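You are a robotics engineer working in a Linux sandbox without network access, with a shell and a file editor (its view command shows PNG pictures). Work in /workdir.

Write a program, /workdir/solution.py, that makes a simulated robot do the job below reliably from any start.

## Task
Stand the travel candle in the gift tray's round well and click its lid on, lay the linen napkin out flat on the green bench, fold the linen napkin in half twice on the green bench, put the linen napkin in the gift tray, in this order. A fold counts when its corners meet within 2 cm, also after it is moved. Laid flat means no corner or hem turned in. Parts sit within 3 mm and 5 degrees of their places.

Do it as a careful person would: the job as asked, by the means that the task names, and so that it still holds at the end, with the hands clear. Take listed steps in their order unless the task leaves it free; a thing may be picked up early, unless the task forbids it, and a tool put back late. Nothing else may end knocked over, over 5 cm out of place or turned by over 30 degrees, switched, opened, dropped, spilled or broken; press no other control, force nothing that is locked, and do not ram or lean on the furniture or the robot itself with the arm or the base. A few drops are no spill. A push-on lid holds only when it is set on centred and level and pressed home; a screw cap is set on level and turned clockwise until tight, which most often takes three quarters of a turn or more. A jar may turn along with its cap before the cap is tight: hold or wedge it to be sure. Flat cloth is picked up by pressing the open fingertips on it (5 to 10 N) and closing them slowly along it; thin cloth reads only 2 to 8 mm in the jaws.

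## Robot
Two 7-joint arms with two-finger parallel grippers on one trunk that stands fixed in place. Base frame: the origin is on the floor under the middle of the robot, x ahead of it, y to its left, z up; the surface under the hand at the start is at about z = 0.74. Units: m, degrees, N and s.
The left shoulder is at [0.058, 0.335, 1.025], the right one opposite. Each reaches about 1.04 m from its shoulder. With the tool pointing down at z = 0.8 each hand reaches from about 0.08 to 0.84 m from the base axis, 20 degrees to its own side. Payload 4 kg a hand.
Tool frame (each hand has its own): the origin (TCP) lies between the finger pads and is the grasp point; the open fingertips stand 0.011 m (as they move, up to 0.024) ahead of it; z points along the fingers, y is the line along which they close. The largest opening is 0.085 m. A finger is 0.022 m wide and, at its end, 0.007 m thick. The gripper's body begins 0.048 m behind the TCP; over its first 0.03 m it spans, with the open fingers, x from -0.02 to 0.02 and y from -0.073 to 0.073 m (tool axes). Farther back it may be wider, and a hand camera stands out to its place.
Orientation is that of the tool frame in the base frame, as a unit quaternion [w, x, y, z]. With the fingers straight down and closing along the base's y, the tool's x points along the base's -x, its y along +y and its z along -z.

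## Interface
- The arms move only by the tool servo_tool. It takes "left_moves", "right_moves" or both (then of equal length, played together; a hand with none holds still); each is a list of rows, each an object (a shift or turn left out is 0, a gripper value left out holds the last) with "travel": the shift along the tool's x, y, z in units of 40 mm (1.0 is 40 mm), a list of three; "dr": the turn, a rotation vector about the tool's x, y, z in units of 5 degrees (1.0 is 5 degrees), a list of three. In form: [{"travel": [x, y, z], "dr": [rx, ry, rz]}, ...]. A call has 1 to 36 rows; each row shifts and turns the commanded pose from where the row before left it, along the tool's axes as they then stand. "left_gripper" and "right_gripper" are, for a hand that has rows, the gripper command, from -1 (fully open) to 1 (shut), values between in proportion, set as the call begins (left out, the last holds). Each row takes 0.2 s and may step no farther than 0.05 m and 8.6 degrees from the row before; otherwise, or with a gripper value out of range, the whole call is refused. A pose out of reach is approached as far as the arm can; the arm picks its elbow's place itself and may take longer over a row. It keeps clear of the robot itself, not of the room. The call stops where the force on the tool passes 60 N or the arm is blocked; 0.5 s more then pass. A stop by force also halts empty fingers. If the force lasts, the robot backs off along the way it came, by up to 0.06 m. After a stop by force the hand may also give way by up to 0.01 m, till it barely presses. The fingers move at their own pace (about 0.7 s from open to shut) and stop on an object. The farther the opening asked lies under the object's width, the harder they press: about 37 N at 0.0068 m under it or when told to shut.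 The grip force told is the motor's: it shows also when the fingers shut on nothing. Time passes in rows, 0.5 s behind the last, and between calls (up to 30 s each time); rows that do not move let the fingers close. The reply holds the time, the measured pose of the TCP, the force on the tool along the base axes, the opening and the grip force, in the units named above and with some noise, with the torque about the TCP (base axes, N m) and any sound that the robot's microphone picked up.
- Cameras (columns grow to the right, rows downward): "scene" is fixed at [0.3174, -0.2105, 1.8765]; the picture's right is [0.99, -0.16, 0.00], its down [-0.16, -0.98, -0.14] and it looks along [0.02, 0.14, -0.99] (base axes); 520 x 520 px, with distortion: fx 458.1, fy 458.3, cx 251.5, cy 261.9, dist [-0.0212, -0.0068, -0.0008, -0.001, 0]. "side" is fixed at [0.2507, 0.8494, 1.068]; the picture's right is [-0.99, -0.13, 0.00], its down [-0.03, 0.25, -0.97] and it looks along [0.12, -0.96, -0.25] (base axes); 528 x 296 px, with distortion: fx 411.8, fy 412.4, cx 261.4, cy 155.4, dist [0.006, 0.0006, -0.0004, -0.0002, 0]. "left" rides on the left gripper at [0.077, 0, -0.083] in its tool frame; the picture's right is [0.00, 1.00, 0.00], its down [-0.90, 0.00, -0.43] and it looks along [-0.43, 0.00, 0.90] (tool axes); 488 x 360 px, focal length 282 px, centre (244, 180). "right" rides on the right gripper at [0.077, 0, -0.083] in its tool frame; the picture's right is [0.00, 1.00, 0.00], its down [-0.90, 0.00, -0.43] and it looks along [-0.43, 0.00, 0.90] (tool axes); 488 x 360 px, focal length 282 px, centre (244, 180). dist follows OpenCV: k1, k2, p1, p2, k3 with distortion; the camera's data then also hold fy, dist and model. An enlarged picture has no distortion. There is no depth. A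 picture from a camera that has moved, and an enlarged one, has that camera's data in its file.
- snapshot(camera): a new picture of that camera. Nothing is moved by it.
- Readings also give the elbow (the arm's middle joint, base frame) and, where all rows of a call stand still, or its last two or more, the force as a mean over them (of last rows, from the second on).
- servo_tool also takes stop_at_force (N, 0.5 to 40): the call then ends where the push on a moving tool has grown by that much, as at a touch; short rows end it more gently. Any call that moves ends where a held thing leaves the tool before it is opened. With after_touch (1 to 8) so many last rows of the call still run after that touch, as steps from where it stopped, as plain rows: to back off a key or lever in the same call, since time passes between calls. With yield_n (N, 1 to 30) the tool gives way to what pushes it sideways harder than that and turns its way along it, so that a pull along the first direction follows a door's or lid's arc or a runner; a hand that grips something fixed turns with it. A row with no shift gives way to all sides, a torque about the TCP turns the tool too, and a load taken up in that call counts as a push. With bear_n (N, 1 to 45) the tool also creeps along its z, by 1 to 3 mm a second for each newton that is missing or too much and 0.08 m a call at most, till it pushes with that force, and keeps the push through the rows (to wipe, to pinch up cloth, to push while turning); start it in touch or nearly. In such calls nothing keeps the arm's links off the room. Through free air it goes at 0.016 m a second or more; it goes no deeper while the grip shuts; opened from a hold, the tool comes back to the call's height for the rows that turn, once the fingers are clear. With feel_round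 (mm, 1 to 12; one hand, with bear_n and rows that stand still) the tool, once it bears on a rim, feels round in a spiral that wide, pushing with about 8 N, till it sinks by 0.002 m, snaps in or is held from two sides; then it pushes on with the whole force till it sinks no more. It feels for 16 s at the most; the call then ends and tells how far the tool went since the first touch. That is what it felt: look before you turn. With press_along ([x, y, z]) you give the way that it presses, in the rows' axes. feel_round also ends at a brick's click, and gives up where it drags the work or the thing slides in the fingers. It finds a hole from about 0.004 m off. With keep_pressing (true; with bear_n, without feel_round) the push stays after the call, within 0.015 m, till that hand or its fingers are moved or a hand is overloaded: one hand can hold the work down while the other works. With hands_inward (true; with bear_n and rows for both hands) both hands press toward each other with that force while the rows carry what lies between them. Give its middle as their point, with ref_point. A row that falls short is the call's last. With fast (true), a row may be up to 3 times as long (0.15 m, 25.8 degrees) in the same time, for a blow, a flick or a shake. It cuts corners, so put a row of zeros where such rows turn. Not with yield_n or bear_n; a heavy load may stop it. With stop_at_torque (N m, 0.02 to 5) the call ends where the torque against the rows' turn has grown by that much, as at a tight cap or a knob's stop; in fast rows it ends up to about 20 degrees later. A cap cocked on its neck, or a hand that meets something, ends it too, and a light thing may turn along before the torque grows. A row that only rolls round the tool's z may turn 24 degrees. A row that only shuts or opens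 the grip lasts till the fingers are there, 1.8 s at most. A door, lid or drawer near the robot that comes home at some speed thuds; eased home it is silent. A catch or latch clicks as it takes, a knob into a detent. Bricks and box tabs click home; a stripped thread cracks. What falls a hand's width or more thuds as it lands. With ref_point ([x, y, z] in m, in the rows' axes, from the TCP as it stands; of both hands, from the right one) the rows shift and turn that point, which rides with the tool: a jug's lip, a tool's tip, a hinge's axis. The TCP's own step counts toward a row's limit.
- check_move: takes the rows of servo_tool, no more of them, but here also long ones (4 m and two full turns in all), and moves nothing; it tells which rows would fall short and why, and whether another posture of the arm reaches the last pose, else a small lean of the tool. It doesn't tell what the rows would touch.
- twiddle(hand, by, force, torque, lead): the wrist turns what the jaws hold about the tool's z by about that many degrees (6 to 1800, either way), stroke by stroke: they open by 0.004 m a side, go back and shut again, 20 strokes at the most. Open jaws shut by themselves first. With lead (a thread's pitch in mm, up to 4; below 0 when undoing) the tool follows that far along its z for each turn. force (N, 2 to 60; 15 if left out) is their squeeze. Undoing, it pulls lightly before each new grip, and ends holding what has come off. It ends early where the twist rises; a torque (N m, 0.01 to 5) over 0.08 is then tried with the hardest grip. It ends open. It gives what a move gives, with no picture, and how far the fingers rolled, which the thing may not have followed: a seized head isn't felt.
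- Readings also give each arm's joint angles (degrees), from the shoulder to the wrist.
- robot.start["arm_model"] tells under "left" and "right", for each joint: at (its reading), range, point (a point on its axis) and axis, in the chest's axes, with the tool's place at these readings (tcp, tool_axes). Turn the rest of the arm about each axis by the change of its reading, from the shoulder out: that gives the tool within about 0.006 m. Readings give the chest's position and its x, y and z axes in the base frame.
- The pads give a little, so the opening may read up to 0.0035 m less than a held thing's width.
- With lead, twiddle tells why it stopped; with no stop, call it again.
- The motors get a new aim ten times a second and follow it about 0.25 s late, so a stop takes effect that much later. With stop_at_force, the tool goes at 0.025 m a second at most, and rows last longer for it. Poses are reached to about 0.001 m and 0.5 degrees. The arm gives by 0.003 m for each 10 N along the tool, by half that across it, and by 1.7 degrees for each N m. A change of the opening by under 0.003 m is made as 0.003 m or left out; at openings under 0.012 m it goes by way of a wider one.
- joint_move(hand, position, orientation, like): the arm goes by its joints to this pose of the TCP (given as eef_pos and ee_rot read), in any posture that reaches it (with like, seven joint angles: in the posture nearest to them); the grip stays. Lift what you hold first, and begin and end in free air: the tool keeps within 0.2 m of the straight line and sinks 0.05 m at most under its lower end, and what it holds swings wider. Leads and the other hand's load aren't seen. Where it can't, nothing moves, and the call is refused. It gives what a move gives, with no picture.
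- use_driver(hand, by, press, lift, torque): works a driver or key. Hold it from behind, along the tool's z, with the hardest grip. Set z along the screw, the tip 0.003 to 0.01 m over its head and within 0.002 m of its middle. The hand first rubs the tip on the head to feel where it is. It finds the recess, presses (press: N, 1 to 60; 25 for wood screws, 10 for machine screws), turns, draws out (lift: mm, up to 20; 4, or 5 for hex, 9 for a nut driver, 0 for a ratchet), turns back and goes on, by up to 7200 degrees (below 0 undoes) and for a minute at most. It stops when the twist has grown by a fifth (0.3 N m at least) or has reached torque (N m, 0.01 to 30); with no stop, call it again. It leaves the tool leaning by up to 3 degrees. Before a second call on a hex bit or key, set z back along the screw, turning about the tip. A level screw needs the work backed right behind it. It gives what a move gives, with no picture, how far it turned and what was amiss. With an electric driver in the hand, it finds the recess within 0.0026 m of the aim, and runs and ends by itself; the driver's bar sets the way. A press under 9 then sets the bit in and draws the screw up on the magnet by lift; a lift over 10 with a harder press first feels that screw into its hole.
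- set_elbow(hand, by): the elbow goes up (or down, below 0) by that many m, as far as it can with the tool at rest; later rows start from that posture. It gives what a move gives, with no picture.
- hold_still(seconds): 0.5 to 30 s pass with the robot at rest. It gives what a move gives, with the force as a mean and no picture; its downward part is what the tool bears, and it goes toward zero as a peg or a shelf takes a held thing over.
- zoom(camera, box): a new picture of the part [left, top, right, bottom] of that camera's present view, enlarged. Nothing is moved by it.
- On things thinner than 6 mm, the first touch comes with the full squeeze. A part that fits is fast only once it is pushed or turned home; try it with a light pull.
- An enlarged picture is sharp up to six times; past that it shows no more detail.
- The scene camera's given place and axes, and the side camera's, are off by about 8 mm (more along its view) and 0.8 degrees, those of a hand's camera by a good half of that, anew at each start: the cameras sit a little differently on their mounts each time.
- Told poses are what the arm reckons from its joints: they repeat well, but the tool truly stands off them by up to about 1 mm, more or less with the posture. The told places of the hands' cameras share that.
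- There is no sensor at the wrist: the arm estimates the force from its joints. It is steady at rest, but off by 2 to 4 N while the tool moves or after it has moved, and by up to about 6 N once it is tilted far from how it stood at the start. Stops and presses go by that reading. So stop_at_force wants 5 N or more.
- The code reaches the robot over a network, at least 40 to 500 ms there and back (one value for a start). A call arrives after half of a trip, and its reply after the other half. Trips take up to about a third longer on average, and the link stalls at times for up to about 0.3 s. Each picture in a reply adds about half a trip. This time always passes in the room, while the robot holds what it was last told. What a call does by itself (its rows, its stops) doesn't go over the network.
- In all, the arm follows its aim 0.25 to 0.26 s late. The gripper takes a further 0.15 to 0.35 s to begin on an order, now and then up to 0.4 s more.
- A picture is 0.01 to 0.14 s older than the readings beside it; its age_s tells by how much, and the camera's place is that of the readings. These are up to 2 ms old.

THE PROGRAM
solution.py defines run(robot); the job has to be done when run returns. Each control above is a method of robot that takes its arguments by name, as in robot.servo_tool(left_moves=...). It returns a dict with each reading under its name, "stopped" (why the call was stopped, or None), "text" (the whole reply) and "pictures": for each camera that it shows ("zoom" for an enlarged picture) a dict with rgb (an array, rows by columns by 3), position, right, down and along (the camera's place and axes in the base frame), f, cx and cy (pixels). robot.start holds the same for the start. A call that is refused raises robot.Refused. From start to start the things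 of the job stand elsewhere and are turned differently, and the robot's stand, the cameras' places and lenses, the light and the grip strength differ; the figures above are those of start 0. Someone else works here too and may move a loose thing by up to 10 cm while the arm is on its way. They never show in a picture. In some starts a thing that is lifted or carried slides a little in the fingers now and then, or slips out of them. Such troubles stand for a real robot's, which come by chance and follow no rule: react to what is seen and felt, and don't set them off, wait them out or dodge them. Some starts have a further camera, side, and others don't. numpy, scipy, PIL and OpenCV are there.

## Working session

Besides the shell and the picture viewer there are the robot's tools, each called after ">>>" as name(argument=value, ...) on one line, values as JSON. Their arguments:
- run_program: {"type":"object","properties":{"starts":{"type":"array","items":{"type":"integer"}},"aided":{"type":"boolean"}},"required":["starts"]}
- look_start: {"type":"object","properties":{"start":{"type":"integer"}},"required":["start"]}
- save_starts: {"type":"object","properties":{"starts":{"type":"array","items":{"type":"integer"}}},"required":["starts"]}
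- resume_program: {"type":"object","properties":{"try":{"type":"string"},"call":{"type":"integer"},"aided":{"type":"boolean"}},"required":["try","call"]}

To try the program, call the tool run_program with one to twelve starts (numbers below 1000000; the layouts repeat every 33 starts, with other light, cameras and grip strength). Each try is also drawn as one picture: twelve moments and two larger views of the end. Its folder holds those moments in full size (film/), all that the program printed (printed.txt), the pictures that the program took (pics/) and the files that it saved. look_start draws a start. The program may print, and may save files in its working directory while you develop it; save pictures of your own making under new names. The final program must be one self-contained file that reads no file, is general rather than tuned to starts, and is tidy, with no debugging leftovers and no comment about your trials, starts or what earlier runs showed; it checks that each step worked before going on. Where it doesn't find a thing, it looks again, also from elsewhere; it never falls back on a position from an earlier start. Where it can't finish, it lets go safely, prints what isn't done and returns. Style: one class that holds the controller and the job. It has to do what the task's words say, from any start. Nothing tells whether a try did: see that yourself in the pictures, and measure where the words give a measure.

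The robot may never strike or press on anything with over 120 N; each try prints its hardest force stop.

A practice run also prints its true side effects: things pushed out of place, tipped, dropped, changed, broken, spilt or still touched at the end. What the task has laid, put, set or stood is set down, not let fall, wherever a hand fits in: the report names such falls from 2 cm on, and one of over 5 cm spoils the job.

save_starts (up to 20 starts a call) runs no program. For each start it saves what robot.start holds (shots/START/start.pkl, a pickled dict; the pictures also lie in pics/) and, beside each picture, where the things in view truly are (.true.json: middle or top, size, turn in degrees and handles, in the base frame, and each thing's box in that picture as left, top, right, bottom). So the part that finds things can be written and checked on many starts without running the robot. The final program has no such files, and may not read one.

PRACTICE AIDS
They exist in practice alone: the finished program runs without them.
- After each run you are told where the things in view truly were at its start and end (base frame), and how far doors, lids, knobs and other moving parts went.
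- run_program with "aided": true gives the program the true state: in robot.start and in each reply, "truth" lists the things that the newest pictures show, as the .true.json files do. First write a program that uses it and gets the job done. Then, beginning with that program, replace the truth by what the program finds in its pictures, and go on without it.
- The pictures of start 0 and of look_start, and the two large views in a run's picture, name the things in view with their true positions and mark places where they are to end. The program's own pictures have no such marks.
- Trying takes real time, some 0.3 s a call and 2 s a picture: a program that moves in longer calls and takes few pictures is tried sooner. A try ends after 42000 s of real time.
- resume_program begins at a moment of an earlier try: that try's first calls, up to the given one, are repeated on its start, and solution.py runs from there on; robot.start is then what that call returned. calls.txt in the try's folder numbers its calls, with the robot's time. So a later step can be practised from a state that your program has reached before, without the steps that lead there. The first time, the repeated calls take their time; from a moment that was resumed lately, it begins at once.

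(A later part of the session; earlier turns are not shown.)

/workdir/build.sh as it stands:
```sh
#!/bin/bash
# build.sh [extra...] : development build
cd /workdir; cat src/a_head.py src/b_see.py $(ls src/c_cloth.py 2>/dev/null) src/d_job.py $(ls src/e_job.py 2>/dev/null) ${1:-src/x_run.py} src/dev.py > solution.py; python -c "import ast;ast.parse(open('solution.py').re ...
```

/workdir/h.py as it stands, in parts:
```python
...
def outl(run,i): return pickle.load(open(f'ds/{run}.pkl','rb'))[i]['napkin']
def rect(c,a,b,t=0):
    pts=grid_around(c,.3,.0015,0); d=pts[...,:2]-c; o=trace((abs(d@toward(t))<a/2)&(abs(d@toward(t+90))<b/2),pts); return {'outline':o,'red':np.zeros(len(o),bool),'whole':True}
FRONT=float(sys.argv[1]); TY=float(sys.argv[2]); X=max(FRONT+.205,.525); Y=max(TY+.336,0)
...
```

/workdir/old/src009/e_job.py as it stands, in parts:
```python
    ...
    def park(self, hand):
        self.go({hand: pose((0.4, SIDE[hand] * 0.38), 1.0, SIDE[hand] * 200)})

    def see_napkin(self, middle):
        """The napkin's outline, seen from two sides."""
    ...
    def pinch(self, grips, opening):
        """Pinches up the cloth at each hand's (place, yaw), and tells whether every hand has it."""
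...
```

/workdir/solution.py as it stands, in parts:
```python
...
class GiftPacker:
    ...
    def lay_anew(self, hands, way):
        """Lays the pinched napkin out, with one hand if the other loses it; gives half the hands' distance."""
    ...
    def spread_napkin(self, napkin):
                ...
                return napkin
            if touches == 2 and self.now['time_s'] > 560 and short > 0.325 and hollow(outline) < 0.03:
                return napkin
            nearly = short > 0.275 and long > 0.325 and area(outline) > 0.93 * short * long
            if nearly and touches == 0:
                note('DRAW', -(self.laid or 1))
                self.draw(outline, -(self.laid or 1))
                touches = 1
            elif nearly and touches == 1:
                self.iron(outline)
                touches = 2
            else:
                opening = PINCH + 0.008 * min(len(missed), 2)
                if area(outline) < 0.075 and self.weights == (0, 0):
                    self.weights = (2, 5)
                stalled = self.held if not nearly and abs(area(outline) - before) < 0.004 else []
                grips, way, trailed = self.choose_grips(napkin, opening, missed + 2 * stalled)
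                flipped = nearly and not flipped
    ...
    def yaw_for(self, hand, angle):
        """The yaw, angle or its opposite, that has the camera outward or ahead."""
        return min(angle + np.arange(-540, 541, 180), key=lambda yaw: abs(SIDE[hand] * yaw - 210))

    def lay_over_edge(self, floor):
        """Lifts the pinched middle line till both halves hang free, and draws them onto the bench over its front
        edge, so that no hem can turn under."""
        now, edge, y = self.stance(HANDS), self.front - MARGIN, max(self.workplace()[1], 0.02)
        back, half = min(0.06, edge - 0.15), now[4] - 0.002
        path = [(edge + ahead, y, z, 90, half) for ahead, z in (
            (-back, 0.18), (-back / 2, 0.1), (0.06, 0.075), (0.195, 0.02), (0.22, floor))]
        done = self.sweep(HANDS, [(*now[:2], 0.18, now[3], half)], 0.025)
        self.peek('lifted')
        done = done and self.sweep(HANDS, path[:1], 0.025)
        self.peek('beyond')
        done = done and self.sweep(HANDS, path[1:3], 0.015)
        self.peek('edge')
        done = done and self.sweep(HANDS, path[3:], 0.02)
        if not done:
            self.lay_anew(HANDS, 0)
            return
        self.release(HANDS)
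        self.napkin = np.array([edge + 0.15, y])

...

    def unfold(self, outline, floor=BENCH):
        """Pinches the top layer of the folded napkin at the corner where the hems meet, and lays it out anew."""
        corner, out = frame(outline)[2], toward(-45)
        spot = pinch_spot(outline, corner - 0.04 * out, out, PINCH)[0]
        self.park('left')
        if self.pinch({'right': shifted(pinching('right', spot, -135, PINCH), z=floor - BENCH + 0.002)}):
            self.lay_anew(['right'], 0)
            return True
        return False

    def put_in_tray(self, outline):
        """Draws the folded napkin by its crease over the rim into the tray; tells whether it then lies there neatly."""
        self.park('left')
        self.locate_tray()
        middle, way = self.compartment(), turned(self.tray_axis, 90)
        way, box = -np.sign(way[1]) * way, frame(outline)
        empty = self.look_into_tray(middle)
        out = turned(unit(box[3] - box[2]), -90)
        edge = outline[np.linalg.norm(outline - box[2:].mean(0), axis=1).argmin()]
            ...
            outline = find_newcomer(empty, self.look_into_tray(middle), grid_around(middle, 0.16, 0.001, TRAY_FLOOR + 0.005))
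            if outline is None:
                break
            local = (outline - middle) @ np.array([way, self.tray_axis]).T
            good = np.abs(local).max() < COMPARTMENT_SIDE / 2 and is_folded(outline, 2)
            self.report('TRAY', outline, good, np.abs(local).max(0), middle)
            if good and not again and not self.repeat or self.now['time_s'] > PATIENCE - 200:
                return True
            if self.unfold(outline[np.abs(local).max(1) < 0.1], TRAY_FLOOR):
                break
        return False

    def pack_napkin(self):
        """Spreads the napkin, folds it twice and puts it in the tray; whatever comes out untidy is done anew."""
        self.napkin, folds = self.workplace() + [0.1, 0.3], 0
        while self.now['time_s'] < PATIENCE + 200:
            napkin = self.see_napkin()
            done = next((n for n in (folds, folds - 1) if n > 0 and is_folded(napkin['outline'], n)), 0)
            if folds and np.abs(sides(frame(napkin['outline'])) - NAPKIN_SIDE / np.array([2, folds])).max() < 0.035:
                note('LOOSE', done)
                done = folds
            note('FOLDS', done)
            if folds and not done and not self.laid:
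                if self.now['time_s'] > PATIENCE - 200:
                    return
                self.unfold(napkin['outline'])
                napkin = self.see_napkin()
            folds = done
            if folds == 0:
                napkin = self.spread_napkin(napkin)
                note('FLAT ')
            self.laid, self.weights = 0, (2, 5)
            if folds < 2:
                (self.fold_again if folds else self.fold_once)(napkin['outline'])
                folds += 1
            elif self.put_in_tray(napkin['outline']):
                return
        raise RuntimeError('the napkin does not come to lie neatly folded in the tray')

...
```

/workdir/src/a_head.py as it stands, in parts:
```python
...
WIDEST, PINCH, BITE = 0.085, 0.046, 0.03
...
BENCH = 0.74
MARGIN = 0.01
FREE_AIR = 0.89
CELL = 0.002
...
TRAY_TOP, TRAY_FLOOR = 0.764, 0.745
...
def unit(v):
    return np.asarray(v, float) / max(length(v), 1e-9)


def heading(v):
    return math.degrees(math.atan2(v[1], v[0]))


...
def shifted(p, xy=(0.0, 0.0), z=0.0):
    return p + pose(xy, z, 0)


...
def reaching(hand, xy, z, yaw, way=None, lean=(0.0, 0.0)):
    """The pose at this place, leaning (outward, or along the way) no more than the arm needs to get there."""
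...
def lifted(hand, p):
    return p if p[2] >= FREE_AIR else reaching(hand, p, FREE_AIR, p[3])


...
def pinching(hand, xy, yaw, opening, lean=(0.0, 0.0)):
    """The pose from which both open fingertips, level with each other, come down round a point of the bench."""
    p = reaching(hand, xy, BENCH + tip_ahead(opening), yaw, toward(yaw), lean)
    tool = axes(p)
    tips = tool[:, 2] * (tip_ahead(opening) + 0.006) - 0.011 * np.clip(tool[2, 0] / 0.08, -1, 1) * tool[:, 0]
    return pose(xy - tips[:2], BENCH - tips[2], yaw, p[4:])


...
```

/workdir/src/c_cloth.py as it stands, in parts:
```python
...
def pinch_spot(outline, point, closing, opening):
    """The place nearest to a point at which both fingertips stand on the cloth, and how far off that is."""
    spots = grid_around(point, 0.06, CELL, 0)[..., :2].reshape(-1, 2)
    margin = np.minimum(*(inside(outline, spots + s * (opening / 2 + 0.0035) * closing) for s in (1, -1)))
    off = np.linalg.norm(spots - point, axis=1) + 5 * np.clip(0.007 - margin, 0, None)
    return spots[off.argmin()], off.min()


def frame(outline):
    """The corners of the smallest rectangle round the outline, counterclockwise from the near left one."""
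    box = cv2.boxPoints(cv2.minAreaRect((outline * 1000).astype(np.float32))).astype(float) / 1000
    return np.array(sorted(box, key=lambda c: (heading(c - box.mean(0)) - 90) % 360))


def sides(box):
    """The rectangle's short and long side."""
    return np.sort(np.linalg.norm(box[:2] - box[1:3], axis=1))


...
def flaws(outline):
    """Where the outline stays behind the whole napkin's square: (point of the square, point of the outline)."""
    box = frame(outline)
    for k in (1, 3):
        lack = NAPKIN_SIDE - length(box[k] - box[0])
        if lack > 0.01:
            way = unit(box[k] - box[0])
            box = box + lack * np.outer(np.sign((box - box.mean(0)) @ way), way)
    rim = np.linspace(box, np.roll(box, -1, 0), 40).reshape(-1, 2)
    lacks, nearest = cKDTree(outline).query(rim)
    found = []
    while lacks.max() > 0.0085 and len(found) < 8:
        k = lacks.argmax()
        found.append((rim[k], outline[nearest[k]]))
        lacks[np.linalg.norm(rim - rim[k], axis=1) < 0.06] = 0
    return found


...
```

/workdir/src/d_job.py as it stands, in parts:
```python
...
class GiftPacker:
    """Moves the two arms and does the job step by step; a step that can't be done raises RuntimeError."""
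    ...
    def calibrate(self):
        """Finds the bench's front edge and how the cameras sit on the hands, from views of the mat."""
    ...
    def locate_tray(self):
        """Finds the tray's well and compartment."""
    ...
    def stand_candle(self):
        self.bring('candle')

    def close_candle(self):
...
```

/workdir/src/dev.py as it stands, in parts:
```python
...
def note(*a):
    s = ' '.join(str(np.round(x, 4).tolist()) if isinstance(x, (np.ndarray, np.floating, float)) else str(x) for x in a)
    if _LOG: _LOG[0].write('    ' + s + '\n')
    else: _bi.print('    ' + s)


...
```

```bash
cd /workdir && python - <<'E'
import re
p='src/a_head.py'; s=open(p).read()
s=s.replace("MARGIN = 0.01\n","MARGIN = 0.014\n"); open(p,'w').write(s)
p='src/c_cloth.py'; s=open(p).read()
s=s.replace("if lack > 0.01:","if lack > 0.02:"); open(p,'w').write(s)
p='src/e_job.py'; s=open(p).read()
a=s.index("    def unfold(self"); b=s.index("    def put_in_tray")
s=s[:a]+'''    def unfold(self, outline, corner, floor=BENCH):
        """Pinches the folded napkin at a corner, where the hems meet, and lays it out anew."""
        box = frame(outline)
        out = unit(box[corner] - box.mean(0))
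        spot = pinch_spot(outline, box[corner] - 0.04 * out, out, PINCH)[0]
        self.park('left')
        if self.pinch({'right': shifted(pinching('right', spot, self.yaw_for('right', heading(out) + 90), PINCH),
                                        z=floor - BENCH + 0.002)}):
            self.lay_anew(['right'], 0)
            return True
        return False

'''+s[b:]
s=s.replace("self.unfold(outline[np.abs(local).max(1) < 0.1], TRAY_FLOOR)","self.unfold(outline[np.abs(local).max(1) < 0.1], 0, TRAY_FLOOR)")
s=s.replace("""                self.unfold(napkin['outline'])
                napkin = self.see_napkin()
""","""                if sides(frame(napkin['outline']))[1] < 0.26:
                    self.unfold(napkin['outline'], 1)
                    napkin = self.see_napkin()
""")
s=s.replace("""            elif nearly and touches == 1:
""","""            elif nearly and touches == 1 and flaws(outline):
""")
open(p,'w').write(s)
E
cat > src/x_cloth8.py <<'E'


PATIENCE = 950
A, B = ((0.013, 9), (0.006, 12), 8), ((0.013, 9), (0.006, 12), 6)
PLAN = {0.4956: A, 0.473: B, 0.4199: A, 0.4597: B, 0.4844: B, 0.4807: A, 0.451: A, 0.4625: A, 0.4665: B, 0.5365: B,
        0.4522: A, 0.4722: B, 0.4353: A, 0.5181: B}


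def run(robot):
    job = GiftPacker(robot)
    job.double = PLAN.get(robot.start['left_eef_pos'][0], A)
    job.repeat = True
    job.calibrate()
    note('mount', job.mount, 'front', job.front)
    job.locate_tray()
    job.stand_candle()
    job.close_candle()
    robot.parts = False
    note('VARIANT', job.double[2], job.front, 'tray', job.tray, job.tray_axis)
    job.pack_napkin()
E
./build.sh src/x_cloth8.py && python - <<'E'
s=open('/workdir/h.py').read()
a=s.index("    seq=(["); b=s.index("    try: G")
s=s[:a]+"""    seq=([outl('008_start28',0),outl('012_start27',2)] if not V else [])+[outl('013_start5',7),outl('013_start5',7),outl('013_start5',7),rect((X,Y),.336,.336),rect((FRONT+.122,max(Y,.02)),.168,.336,3),rect((FRONT+.122,max(Y,.02)),.17,.17,3)]
    if V: seq=seq[3:]
"""+s[b:]
open('/workdir/h.py','w').write(s)
E
python h.py .208 -.385 1 2>&1 | cut -c1-200 | head -90
```

```text
===== 0.4353
    mount {'left': array([0., 0., 0., 0., 0., 0.]), 'right': array([0., 0., 0., 0., 0., 0.])} front 0.208
    VARIANT 8 0.208 tray [0.399, -0.385] [-1.0, 0.0]
    FOLDS 0
    FLAT 
{'left': 2, 'right': 2, 'leftG': -0.08, 'rightG': -0.08} [  0.524   0.154   0.807 270.      0.      0.   ] [   0.524   -0.156    0.807 -270.       0.      -0.   ] gap 0.186
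{'left': 2, 'right': 2} [  0.524   0.154   0.773 270.      0.      0.   ] [   0.524   -0.156    0.773 -270.       0.      -0.   ] gap 0.186
{'left': 1, 'right': 1} [  0.524   0.154   0.767 270.      0.      0.   ] [   0.524   -0.156    0.767 -270.       0.      -0.   ] gap 0.186
{'left': 6, 'right': 6, 'bear_n': 8} [  0.524   0.154   0.767 270.      0.      0.   ] [   0.524   -0.156    0.767 -270.       0.      -0.   ] gap 0.186
{'left': 2, 'right': 2, 'bear_n': 8, 'leftG': 1.0, 'rightG': 1.0} [  0.524   0.154   0.767 270.      0.      0.   ] [   0.524   -0.156    0.767 -270.       0.      -0.   ] gap 0.186
{'left': 1, 'right': 1} [  0.524   0.154   0.767 270.      0.      0.   ] [   0.524   -0.156    0.767 -270.       0.      -0.   ] gap 0.186
    W 0.004 0.004
{'left': 8, 'right': 8} [  0.524   0.152   0.944 270.      0.      0.   ] [   0.524   -0.154    0.944 -270.       0.      -0.   ] gap 0.182
    PEEK lifted 0.004 0.004
{'left': 15, 'right': 15} [  0.162   0.173   0.941 270.    -29.474  -0.   ] [   0.162   -0.133    0.941 -270.     -29.474   -0.   ] gap 0.182
    PEEK beyond 0.004 0.004
{'left': 11, 'right': 11} [  0.258   0.173   0.839 270.    -10.316  -0.   ] [   0.258   -0.133    0.839 -270.     -10.316    0.   ] gap 0.182
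    PEEK edge 0.004 0.004
{'left': 9, 'right': 9} [  0.414   0.173   0.768 270.     -0.      0.   ] [   0.414   -0.133    0.768 -270.       0.      -0.   ] gap 0.182
{'left': 1, 'right': 1, 'leftG': -0.08, 'rightG': -0.08} [  0.414   0.173   0.768 270.     -0.      0.   ] [   0.414   -0.133    0.768 -270.       0.      -0.   ] gap 0.182
{'left': 3, 'right': 3} [  0.414   0.173   0.89  270.     -0.      0.   ] [   0.414   -0.133    0.89  -270.       0.      -0.   ] gap 0.182
    LOOSE 1
    FOLDS 1
{'left': 2, 'right': 2, 'leftG': -0.08, 'rightG': -0.08} [  0.393   0.023   0.808 183.012  -8.988  -0.473] [   0.258    0.016    0.809 -176.988   11.983    0.631] gap 0.028
{'left': 2, 'right': 2} [  0.393   0.023   0.774 183.012  -8.988  -0.473] [   0.258    0.016    0.775 -176.988   11.983    0.631] gap 0.028
{'left': 1, 'right': 1} [  0.393   0.023   0.768 183.012  -8.988  -0.473] [   0.258    0.016    0.769 -176.988   11.983    0.631] gap 0.028
{'left': 6, 'right': 6, 'bear_n': 8} [  0.393   0.023   0.768 183.012  -8.988  -0.473] [   0.258    0.016    0.769 -176.988   11.983    0.631] gap 0.028
{'left': 2, 'right': 2, 'bear_n': 8, 'leftG': 1.0, 'rightG': 1.0} [  0.393   0.023   0.768 183.012  -8.988  -0.473] [   0.258    0.016    0.769 -176.988   11.983    0.631] gap 0.028
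{'left': 1, 'right': 1} [  0.393   0.023   0.768 183.012  -8.988  -0.473] [   0.258    0.016    0.769 -176.988   11.983    0.631] gap 0.028
    W 0.004 0.004
{'left': 8, 'right': 8} [  0.392   0.023   0.946 183.012  -9.986  -0.526] [   0.261    0.016    0.946 -176.988    9.986    0.526] gap 0.022
    PEEK lifted 0.004 0.004
{'left': 16, 'right': 16} [  0.162   0.085   0.943 270.    -29.474 -10.   ] [  0.162  -0.045   0.943 -90.    -29.474  10.   ] gap 0.017
    PEEK beyond 0.004 0.004
{'left': 11, 'right': 11} [  0.258   0.085   0.841 270.    -10.316 -10.   ] [  0.258  -0.045   0.841 -90.    -10.316  10.   ] gap 0.021
    PEEK edge 0.004 0.004
{'left': 9, 'right': 9} [  0.414   0.085   0.773 270.     -0.    -10.   ] [  0.414  -0.045   0.773 -90.      0.     10.   ] gap 0.022
{'left': 1, 'right': 1, 'leftG': -0.08, 'rightG': -0.08} [  0.414   0.085   0.773 270.     -0.    -10.   ] [  0.414  -0.045   0.773 -90.      0.     10.   ] gap 0.022
{'left': 3, 'right': 3} [  0.414   0.085   0.89  270.      0.      0.   ] [  0.414  -0.045   0.89  -90.     -0.     -0.   ] gap -0.011
    LOOSE 2
    FOLDS 2
{'right': 1, 'rightG': -1.0} [   0.402   -0.385    1.    -180.      10.       0.   ] gap 0.561
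{'right': 2, 'rightG': 0.08} [  0.405   0.024   0.808 -86.987  -3.495  -0.184] gap 0.259
{'right': 2} [  0.405   0.024   0.78  -86.987  -3.495  -0.184] gap 0.268
{'right': 2} [  0.405   0.024   0.77  -86.987  -3.495  -0.184] gap 0.267
{'right': 7, 'bear_n': 8} [  0.405   0.024   0.77  -86.987  -3.495  -0.184] gap 0.267
{'right': 2, 'bear_n': 8, 'rightG': 0.27} [  0.401   0.024   0.77  -86.987  -3.495  -0.184] gap 0.267
{'right': 2, 'bear_n': 8, 'rightG': 0.44} [  0.398   0.024   0.77  -86.987  -3.495  -0.184] gap 0.267
{'right': 2, 'bear_n': 8, 'rightG': 0.6} [  0.394   0.024   0.77  -86.987  -3.495  -0.184] gap 0.267
{'right': 2, 'bear_n': 8, 'rightG': 1.0} [  0.39    0.023   0.77  -86.987  -3.495  -0.184] gap 0.266
{'right': 1} [  0.39    0.023   0.77  -86.987  -3.495  -0.184] gap 0.266
    W scoop 0.004
{'right': 22} [   0.432   -0.264    0.82  -180.       0.       0.   ] gap 0.545
{'right': 13} [   0.432   -0.444    0.778 -180.       0.       0.   ] gap 0.659
{'right': 5, 'bear_n': 5} [   0.432   -0.444    0.778 -180.       0.       0.   ] gap 0.659
{'right': 2, 'bear_n': 5, 'rightG': 0.67} [   0.432   -0.448    0.778 -180.       0.       0.   ] gap 0.662
{'right': 2, 'bear_n': 5, 'rightG': 0.44} [   0.432   -0.454    0.778 -180.       0.       0.   ] gap 0.665
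{'right': 3} [   0.432   -0.454    0.89  -180.       0.       0.   ] gap 0.619
{'right': 1, 'rightG': -1.0} [   0.402   -0.385    1.    -180.      10.       0.   ] gap 0.561
{'right': 2, 'rightG': -0.08} [   0.376   -0.329    0.814 -135.       0.       0.   ] gap 0.573
{'right': 2} [   0.376   -0.329    0.78  -135.       0.       0.   ] gap 0.582
{'right': 1} [   0.376   -0.329    0.774 -135.       0.       0.   ] gap 0.584
{'right': 6, 'bear_n': 8} [   0.376   -0.329    0.774 -135.       0.       0.   ] gap 0.584
{'right': 2, 'bear_n': 8, 'rightG': 1.0} [   0.376   -0.329    0.774 -135.       0.       0.   ] gap 0.584
{'right': 1} [   0.376   -0.329    0.774 -135.       0.       0.   ] gap 0.584
    W 0.004
{'right': 18} [   0.282    0.       1.145 -135.      -5.526   -0.   ] gap 0.249
{'right': 1} [   0.282   -0.       1.175 -135.      -5.526    0.   ] gap 0.241
{'right': 21} [   0.778   -0.003    0.791 -135.      16.348    7.533] gap 0.429
{'right': 3} [   0.769   -0.003    0.778 -135.      14.496    6.773] gap 0.426
{'right': 1, 'rightG': -0.08} [   0.769   -0.003    0.778 -135.      14.496    6.773] gap 0.426
{'right': 3} [   0.769   -0.003    0.89  -135.      16.308    7.619] gap 0.430
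end
===== 0.5181
    mount {'left': array([0., 0., 0., 0., 0., 0.]), 'right': array([0., 0., 0., 0., 0., 0.])} front 0.208
    VARIANT 6 0.208 tray [0.399, -0.385] [-1.0, 0.0]
    FOLDS 0
    CHOICE 1.6868 -0.5132 None
    LAY 0
    W 0.004
    CHOICE 3.651 2.9013 (-1, np.True_)
    LAY 0
    W 0.004 0.004
    half 0.1415
    DRAW 1
    IRON right 0.0094
    IRON right 0.0294
    IRON left 0.0212
    CHOICE 4.4959 3.5407 (-1, np.False_)
    FLIP 0
```

```bash
cd /workdir && python - <<'E'
p='src/a_head.py'; s=open(p).read()
s=s.replace("reaching(hand, p, FREE_AIR, p[3])\n","reaching(hand, p, FREE_AIR, p[3], lean=p[4:])\n"); open(p,'w').write(s)
E
grep -n "def lifted" -A2 src/a_head.py; ./build.sh src/x_cloth8.py && for a in ".208 -.385" ".458 -.335"; do python h.py $a 1 2>&1 | grep -E "gap -|Error|Trace|end|line " ; python h.py $a 0 2>&1 | grep -E "gap -|Error|Trace|end|line "; done; tail -30 solution.py | head -5; grep -n "PATIENCE =" solution.py
```

```text
105:def lifted(hand, p):
106-    return p if p[2] >= FREE_AIR else reaching(hand, p, FREE_AIR, p[3], lean=p[4:])
107-
end
end
end
end
{'left': 8, 'right': 8} [  0.639   0.024   0.945 183.012  -4.704  -3.371] [   0.511    0.016    0.946 -176.988    9.986    0.526] gap -0.005
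end
end
end
{'left': 8, 'right': 8} [  0.639   0.024   0.945 183.012  -4.704  -3.371] [   0.511    0.016    0.946 -176.988    9.986    0.526] gap -0.005
end
                    elif o['name'].startswith('travel') and getattr(self, 'parts', True): s += f" {o['name'][-3:]} {o['centre']} tilt {o['tilt']}"
            self.log.write(s + '\n')
            return r
        return call

1287:PATIENCE = 950
```

```bash
cd /workdir && python - <<'E'
p='src/e_job.py'; s=open(p).read()
s=s.replace("[(*now[:2], 0.18, now[3], half)], 0.025)","[(*now[:2], 0.1, now[3], half), (now[0] - 0.04, now[1], 0.18, now[3], half)], 0.025)"); open(p,'w').write(s)
E
./build.sh src/x_cloth8.py && for a in ".208 -.385" ".458 -.335" ".408 -.285"; do python h.py $a 1 2>&1 | grep -E "gap -|gap 0.0[01]|Error|Trace|end|line " ; done
```

```text
{'left': 15, 'right': 15} [  0.162   0.085   0.943 270.    -29.474 -10.   ] [  0.162  -0.045   0.943 -90.    -29.474  10.   ] gap 0.017
end
end
{'left': 2, 'right': 2, 'leftG': -0.08, 'rightG': -0.08} [  0.643   0.023   0.808 183.012  -7.989  -0.42 ] [   0.508    0.016    0.809 -176.988   11.983    0.631] gap 0.008
{'left': 2, 'right': 2} [  0.643   0.023   0.774 183.012  -7.989  -0.42 ] [   0.508    0.016    0.775 -176.988   11.983    0.631] gap 0.014
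{'left': 1, 'right': 1} [  0.643   0.023   0.768 183.012  -7.989  -0.42 ] [   0.508    0.016    0.769 -176.988   11.983    0.631] gap 0.016
{'left': 6, 'right': 6, 'bear_n': 8} [  0.643   0.023   0.768 183.012  -7.989  -0.42 ] [   0.508    0.016    0.769 -176.988   11.983    0.631] gap 0.016
{'left': 2, 'right': 2, 'bear_n': 8, 'leftG': 1.0, 'rightG': 1.0} [  0.643   0.023   0.768 183.012  -7.989  -0.42 ] [   0.508    0.016    0.769 -176.988   11.983    0.631] gap 0.016
{'left': 1, 'right': 1} [  0.643   0.023   0.768 183.012  -7.989  -0.42 ] [   0.508    0.016    0.769 -176.988   11.983    0.631] gap 0.016
{'left': 8, 'right': 8} [  0.602   0.023   0.946 183.012  -9.986  -0.526] [   0.471    0.016    0.946 -176.988    9.986    0.526] gap 0.002
end
end
{'left': 8, 'right': 8} [  0.552   0.054   0.946 183.012  -9.986  -0.526] [   0.421    0.047    0.946 -176.988    9.986    0.526] gap 0.008
end
end
```

>>> run_program(starts=[33,34,35,36,37,38,39,40,41,42,44,46], aided=true)

```text
start 33: the program ran to its end; ended at 836 s after 372 calls; force stops 0; side effects: none; picture: runs/017_start33/film.png
truly, at the start (base frame, m): travel candle middle [0.363, 0.326, 0.76], turned 180.0 degrees; travel candle lid middle [0.359, 0.156, 0.746], turned 144.0 degrees; linen napkin middle [0.574, 0.155, 0.767], its own corners [[0.489, 0.206, 0.744], [0.516, 0.095, 0.741], [0.524, 0.097, 0.741], [0.669, 0.236, 0.741]], 20% lying open; green bench top [0.594, -0.1, 0.74], turned -90.0 degrees; gift tray top [0.482, -0.435, 0.745], turned -90.0 degrees; gift tray middle [0.449, -0.435, 0.752], turned -90.0 degrees
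truly, at the end (base frame, m): travel candle middle [0.337, -0.436, 0.768], turned -180.0 degrees; travel candle lid middle [0.337, -0.436, 0.784], turned 94.0 degrees; linen napkin middle [0.388, 0.038, 0.747], its own corners [[0.314, -0.056, 0.741], [0.275, 0.029, 0.741], [0.276, 0.046, 0.741], [0.333, -0.06, 0.741]], 29% lying open; green bench top [0.594, -0.1, 0.74], turned -90.0 degrees; gift tray top [0.482, -0.435, 0.745], turned -90.0 degrees

start 34: the program ran to its end; ended at 999 s after 381 calls; force stops 0; side effects: none; picture: runs/017_start34/film.png
truly, at the start (base frame, m): travel candle middle [0.522, 0.379, 0.76], turned 34.0 degrees; travel candle lid middle [0.527, 0.218, 0.746], turned 74.0 degrees; linen napkin middle [0.778, 0.262, 0.762], its own corners [[0.669, 0.28, 0.746], [0.752, 0.202, 0.741], [0.735, 0.193, 0.748], [0.864, 0.356, 0.741]], 24% lying open; green bench top [0.794, 0.0, 0.74], turned -90.0 degrees; gift tray top [0.682, -0.335, 0.745], turned -90.0 degrees; gift tray middle [0.649, -0.335, 0.752], turned -90.0 degrees
truly, at the end (base frame, m): travel candle middle [0.539, -0.334, 0.768], turned 35.0 degrees; travel candle lid middle [0.539, -0.334, 0.784], turned 74.0 degrees; linen napkin middle [0.724, 0.0, 0.743], its own corners [[0.881, 0.171, 0.741], [0.864, -0.144, 0.742], [0.569, -0.169, 0.741], [0.582, 0.1, 0.741]], 89% lying open; green bench top [0.794, 0.0, 0.74], turned -90.0 degrees; gift tray top [0.682, -0.335, 0.745], turned -90.0 degrees; gift tray middle [0.649, -0.335, 0.752], turned -90.0 degrees
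  File "solution.py", line 1371, in run
    _run(r)
    ~~~~^^^
  File "solution.py", line 1304, in run
    job.pack_napkin()
    ~~~~~~~~~~~~~~~^^
  File "solution.py", line 1261, in pack_napkin
    napkin = self.spread_napkin(napkin)
  File "solution.py", line 1106, in spread_napkin
    raise RuntimeError('the napkin does not come to lie flat')
RuntimeError: the napkin does not come to lie flat

start 35: the program ran to its end; ended at 935 s after 440 calls; force stops 0; side effects: none; picture: runs/017_start35/film.png
truly, at the start (base frame, m): travel candle middle [0.353, 0.21, 0.76], turned 171.0 degrees; travel candle lid middle [0.355, 0.299, 0.746], turned 153.0 degrees; linen napkin middle [0.499, 0.081, 0.761], its own corners [[0.392, 0.116, 0.741], [0.439, 0.006, 0.741], [0.476, -0.009, 0.757], [0.62, 0.16, 0.741]], 26% lying open; green bench top [0.544, -0.15, 0.74], turned -90.0 degrees; gift tray top [0.432, -0.485, 0.745], turned -90.0 degrees; gift tray middle [0.399, -0.485, 0.752], turned -90.0 degrees
truly, at the end (base frame, m): travel candle middle [0.289, -0.484, 0.768], turned 135.0 degrees; travel candle lid middle [0.289, -0.484, 0.784], turned 153.0 degrees; linen napkin middle [0.447, -0.461, 0.753], its own corners [[0.398, -0.392, 0.746], [0.353, -0.404, 0.748], [0.346, -0.395, 0.746], [0.452, -0.378, 0.782]], 28% lying open; green bench top [0.544, -0.15, 0.74], turned -90.0 degrees; gift tray top [0.432, -0.485, 0.745], turned -90.0 degrees; gift tray middle [0.399, -0.485, 0.752], turned -90.0 degrees

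start 36: the program ran to its end; ended at 958 s after 427 calls; force stops 0; side effects: none; picture: runs/017_start36/film.png
truly, at the start (base frame, m): travel candle middle [0.489, 0.129, 0.76], turned 151.0 degrees; travel candle lid middle [0.388, 0.188, 0.746], turned -138.0 degrees; linen napkin middle [0.648, 0.233, 0.764], its own corners [[0.562, 0.265, 0.746], [0.607, 0.162, 0.741], [0.609, 0.166, 0.773], [0.731, 0.337, 0.741]], 21% lying open; green bench top [0.644, -0.05, 0.74], turned -90.0 degrees; gift tray top [0.532, -0.385, 0.745], turned -90.0 degrees; gift tray middle [0.499, -0.385, 0.752], turned -90.0 degrees
truly, at the end (base frame, m): travel candle middle [0.388, -0.385, 0.768], turned 100.0 degrees; travel candle lid middle [0.388, -0.385, 0.784], turned 166.0 degrees; linen napkin middle [0.579, -0.001, 0.742], its own corners [[0.419, -0.16, 0.76], [0.444, 0.131, 0.741], [0.743, 0.169, 0.742], [0.746, -0.169, 0.741]], 97% lying open; green bench top [0.644, -0.05, 0.74], turned -90.0 degrees; gift tray top [0.532, -0.385, 0.745], turned -90.0 degrees; gift tray middle [0.499, -0.385, 0.752], turned -90.0 degrees
  File "solution.py", line 1371, in run
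    _run(r)
    ~~~~^^^
  File "solution.py", line 1304, in run
    job.pack_napkin()
    ~~~~~~~~~~~~~~~^^
  File "solution.py", line 1261, in pack_napkin
    napkin = self.spread_napkin(napkin)
  File "solution.py", line 1106, in spread_napkin
    raise RuntimeError('the napkin does not come to lie flat')
RuntimeError: the napkin does not come to lie flat

start 37: the program ran to its end; ended at 843 s after 393 calls; force stops 0; side effects: none; picture: runs/017_start37/film.png
truly, at the start (base frame, m): travel candle middle [0.446, 0.29, 0.76], turned 139.0 degrees; travel candle lid middle [0.265, 0.137, 0.746], turned 127.0 degrees; linen napkin middle [0.51, 0.181, 0.761], its own corners [[0.397, 0.195, 0.741], [0.469, 0.098, 0.741], [0.484, 0.106, 0.747], [0.611, 0.279, 0.741]], 27% lying open; green bench top [0.544, -0.1, 0.74], turned -90.0 degrees; gift tray top [0.432, -0.435, 0.745], turned -90.0 degrees; gift tray middle [0.399, -0.435, 0.752], turned -90.0 degrees
truly, at the end (base frame, m): travel candle middle [0.288, -0.436, 0.768], turned 123.0 degrees; travel candle lid middle [0.288, -0.436, 0.784], turned 77.0 degrees; linen napkin middle [0.336, 0.038, 0.745], its own corners [[0.212, 0.031, 0.741], [0.281, -0.061, 0.741], [0.267, -0.066, 0.741], [0.303, 0.057, 0.742]], 32% lying open; green bench top [0.544, -0.1, 0.74], turned -90.0 degrees; gift tray top [0.432, -0.435, 0.745], turned -90.0 degrees

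start 38: the program ran to its end; ended at 1087 s after 467 calls; force stops 0; side effects: none; picture: runs/017_start38/film.png
truly, at the start (base frame, m): travel candle middle [0.568, 0.113, 0.76], turned 24.0 degrees; travel candle lid middle [0.422, 0.201, 0.746], turned -15.0 degrees; linen napkin middle [0.697, 0.3, 0.762], its own corners [[0.602, 0.314, 0.753], [0.671, 0.239, 0.741], [0.683, 0.21, 0.792], [0.755, 0.43, 0.746]], 23% lying open; green bench top [0.694, 0.0, 0.74], turned -90.0 degrees; gift tray top [0.582, -0.335, 0.745], turned -90.0 degrees; gift tray middle [0.549, -0.335, 0.752], turned -90.0 degrees
truly, at the end (base frame, m): travel candle middle [0.439, -0.335, 0.768], turned 24.0 degrees; travel candle lid middle [0.439, -0.335, 0.784], turned -65.0 degrees; linen napkin middle [0.577, -0.325, 0.748], its own corners [[0.498, -0.246, 0.752], [0.498, -0.244, 0.751], [0.501, -0.246, 0.75], [0.502, -0.248, 0.748]], 27% lying open; green bench top [0.694, 0.0, 0.74], turned -90.0 degrees; gift tray top [0.582, -0.335, 0.745], turned -90.0 degrees; gift tray middle [0.549, -0.335, 0.752], turned -90.0 degrees

start 39: the program ran to its end; ended at 1031 s after 481 calls; force stops 0; side effects: none; picture: runs/017_start39/film.png
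truly, at the start (base frame, m): travel candle middle [0.356, 0.125, 0.76], turned 0.0 degrees; travel candle lid middle [0.462, 0.41, 0.746], turned -117.0 degrees; linen napkin middle [0.587, 0.197, 0.764], its own corners [[0.507, 0.243, 0.741], [0.527, 0.138, 0.741], [0.529, 0.119, 0.756], [0.693, 0.272, 0.741]], 19% lying open; green bench top [0.644, -0.05, 0.74], turned -90.0 degrees; gift tray top [0.532, -0.385, 0.745], turned -90.0 degrees; gift tray middle [0.499, -0.385, 0.752], turned -90.0 degrees
truly, at the end (base frame, m): travel candle middle [0.389, -0.384, 0.768], turned -57.0 degrees; travel candle lid middle [0.389, -0.384, 0.784], turned -122.0 degrees; linen napkin middle [0.536, -0.364, 0.751], its own corners [[0.447, -0.298, 0.75], [0.506, -0.287, 0.777], [0.504, -0.267, 0.778], [0.453, -0.292, 0.746]], 28% lying open; green bench top [0.644, -0.05, 0.74], turned -90.0 degrees; gift tray top [0.532, -0.385, 0.745], turned -90.0 degrees; gift tray middle [0.499, -0.385, 0.752], turned -90.0 degrees

start 40: the program ran to its end; ended at 977 s after 408 calls; force stops 0; side effects: none; picture: runs/017_start40/film.png
truly, at the start (base frame, m): travel candle middle [0.534, 0.303, 0.76], turned -44.0 degrees; travel candle lid middle [0.562, 0.196, 0.746], turned 165.0 degrees; linen napkin middle [0.726, 0.33, 0.759], its own corners [[0.629, 0.375, 0.741], [0.655, 0.278, 0.741], [0.677, 0.245, 0.743], [0.867, 0.348, 0.741]], 25% lying open; green bench top [0.744, 0.05, 0.74], turned -90.0 degrees; gift tray top [0.632, -0.285, 0.745], turned -90.0 degrees; gift tray middle [0.599, -0.285, 0.752], turned -90.0 degrees
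truly, at the end (base frame, m): travel candle middle [0.488, -0.284, 0.768], turned -45.0 degrees; travel candle lid middle [0.488, -0.284, 0.784], turned 166.0 degrees; linen napkin middle [0.592, 0.067, 0.741], its own corners [[0.74, 0.248, 0.744], [0.467, 0.219, 0.759], [0.5, -0.104, 0.747], [0.761, -0.086, 0.753]], 90% lying open; green bench top [0.744, 0.05, 0.74], turned -90.0 degrees; gift tray top [0.632, -0.285, 0.745], turned -90.0 degrees; gift tray middle [0.599, -0.285, 0.752], turned -90.0 degrees
  File "solution.py", line 1371, in run
    _run(r)
    ~~~~^^^
  File "solution.py", line 1304, in run
    job.pack_napkin()
    ~~~~~~~~~~~~~~~^^
  File "solution.py", line 1261, in pack_napkin
    napkin = self.spread_napkin(napkin)
  File "solution.py", line 1106, in spread_napkin
    raise RuntimeError('the napkin does not come to lie flat')
RuntimeError: the napkin does not come to lie flat

start 41: the program ran to its end; ended at 751 s after 337 calls; force stops 0; side effects: none; picture: runs/017_start41/film.png
truly, at the start (base frame, m): travel candle middle [0.393, 0.324, 0.76], turned -44.0 degrees; travel candle lid middle [0.315, 0.14, 0.746], turned 135.0 degrees; linen napkin middle [0.575, 0.312, 0.767], its own corners [[0.475, 0.339, 0.753], [0.548, 0.241, 0.741], [0.557, 0.236, 0.77], [0.63, 0.429, 0.742]], 19% lying open; green bench top [0.594, 0.0, 0.74], turned -90.0 degrees; gift tray top [0.482, -0.335, 0.745], turned -90.0 degrees; gift tray middle [0.449, -0.335, 0.752], turned -90.0 degrees
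truly, at the end (base frame, m): travel candle middle [0.338, -0.336, 0.768], turned -35.0 degrees; travel candle lid middle [0.338, -0.336, 0.784], turned 78.0 degrees; linen napkin middle [0.371, 0.071, 0.745], its own corners [[0.246, 0.17, 0.741], [0.318, -0.048, 0.749], [0.314, -0.046, 0.75], [0.264, 0.173, 0.755]], 36% lying open; green bench top [0.594, 0.0, 0.74], turned -90.0 degrees; gift tray top [0.482, -0.335, 0.745], turned -90.0 degrees; gift tray middle [0.449, -0.336, 0.752], turned -90.0 degrees

start 42: the program ran to its end; ended at 760 s after 309 calls; force stops 0; side effects: none; picture: runs/017_start42/film.png
truly, at the start (base frame, m): travel candle middle [0.423, 0.282, 0.76], turned 26.0 degrees; travel candle lid middle [0.418, 0.165, 0.746], turned -78.0 degrees; linen napkin middle [0.646, 0.195, 0.762], its own corners [[0.527, 0.219, 0.742], [0.612, 0.134, 0.741], [0.644, 0.094, 0.741], [0.755, 0.31, 0.741]], 27% lying open; green bench top [0.644, -0.05, 0.74], turned -90.0 degrees; gift tray top [0.532, -0.385, 0.745], turned -90.0 degrees; gift tray middle [0.499, -0.385, 0.752], turned -90.0 degrees
truly, at the end (base frame, m): travel candle middle [0.388, -0.384, 0.768], turned 25.0 degrees; travel candle lid middle [0.388, -0.384, 0.784], turned -128.0 degrees; linen napkin middle [0.526, -0.374, 0.748], its own corners [[0.444, -0.294, 0.747], [0.447, -0.295, 0.749], [0.449, -0.299, 0.746], [0.449, -0.294, 0.746]], 26% lying open; green bench top [0.644, -0.05, 0.74], turned -90.0 degrees; gift tray top [0.532, -0.385, 0.745], turned -90.0 degrees; gift tray middle [0.499, -0.385, 0.752], turned -90.0 degrees

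start 44: the program ran to its end; ended at 955 s after 446 calls; force stops 0; side effects: none; picture: runs/017_start44/film.png
truly, at the start (base frame, m): travel candle middle [0.407, 0.175, 0.76], turned 5.0 degrees; travel candle lid middle [0.37, 0.056, 0.746], turned -171.0 degrees; linen napkin middle [0.612, 0.148, 0.76], its own corners [[0.503, 0.16, 0.741], [0.579, 0.078, 0.741], [0.593, 0.055, 0.744], [0.71, 0.26, 0.741]], 27% lying open; green bench top [0.644, -0.1, 0.74], turned -90.0 degrees; gift tray top [0.532, -0.435, 0.745], turned -90.0 degrees; gift tray middle [0.499, -0.435, 0.752], turned -90.0 degrees
truly, at the end (base frame, m): travel candle middle [0.389, -0.434, 0.768], turned -44.0 degrees; travel candle lid middle [0.389, -0.434, 0.784], turned 139.0 degrees; linen napkin middle [0.562, -0.007, 0.741], its own corners [[0.729, -0.172, 0.743], [0.399, -0.179, 0.744], [0.393, 0.153, 0.744], [0.723, 0.159, 0.75]], 100% lying open; green bench top [0.644, -0.1, 0.74], turned -90.0 degrees; gift tray top [0.532, -0.435, 0.745], turned -90.0 degrees; gift tray middle [0.499, -0.435, 0.752], turned -90.0 degrees
  File "solution.py", line 1371, in run
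    _run(r)
    ~~~~^^^
  File "solution.py", line 1304, in run
    job.pack_napkin()
    ~~~~~~~~~~~~~~~^^
  File "solution.py", line 1261, in pack_napkin
    napkin = self.spread_napkin(napkin)
  File "solution.py", line 1106, in spread_napkin
    raise RuntimeError('the napkin does not come to lie flat')
RuntimeError: the napkin does not come to lie flat

start 46: the program ran to its end; ended at 871 s after 406 calls; force stops 0; side effects: none; picture: runs/017_start46/film.png
truly, at the start (base frame, m): travel candle middle [0.332, -0.015, 0.76], turned -84.0 degrees; travel candle lid middle [0.39, 0.228, 0.746], turned -68.0 degrees; linen napkin middle [0.552, 0.179, 0.763], its own corners [[0.451, 0.208, 0.75], [0.503, 0.11, 0.741], [0.517, 0.117, 0.741], [0.659, 0.268, 0.741]], 21% lying open; green bench top [0.594, -0.1, 0.74], turned -90.0 degrees; gift tray top [0.482, -0.435, 0.745], turned -90.0 degrees; gift tray middle [0.449, -0.435, 0.752], turned -90.0 degrees
truly, at the end (base frame, m): travel candle middle [0.337, -0.436, 0.768], turned -127.0 degrees; travel candle lid middle [0.337, -0.436, 0.784], turned -172.0 degrees; linen napkin middle [0.382, 0.036, 0.745], its own corners [[0.271, 0.024, 0.743], [0.313, -0.054, 0.741], [0.316, -0.062, 0.741], [0.266, 0.024, 0.742]], 29% lying open; green bench top [0.594, -0.1, 0.74], turned -90.0 degrees; gift tray top [0.482, -0.435, 0.745], turned -90.0 degrees
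```

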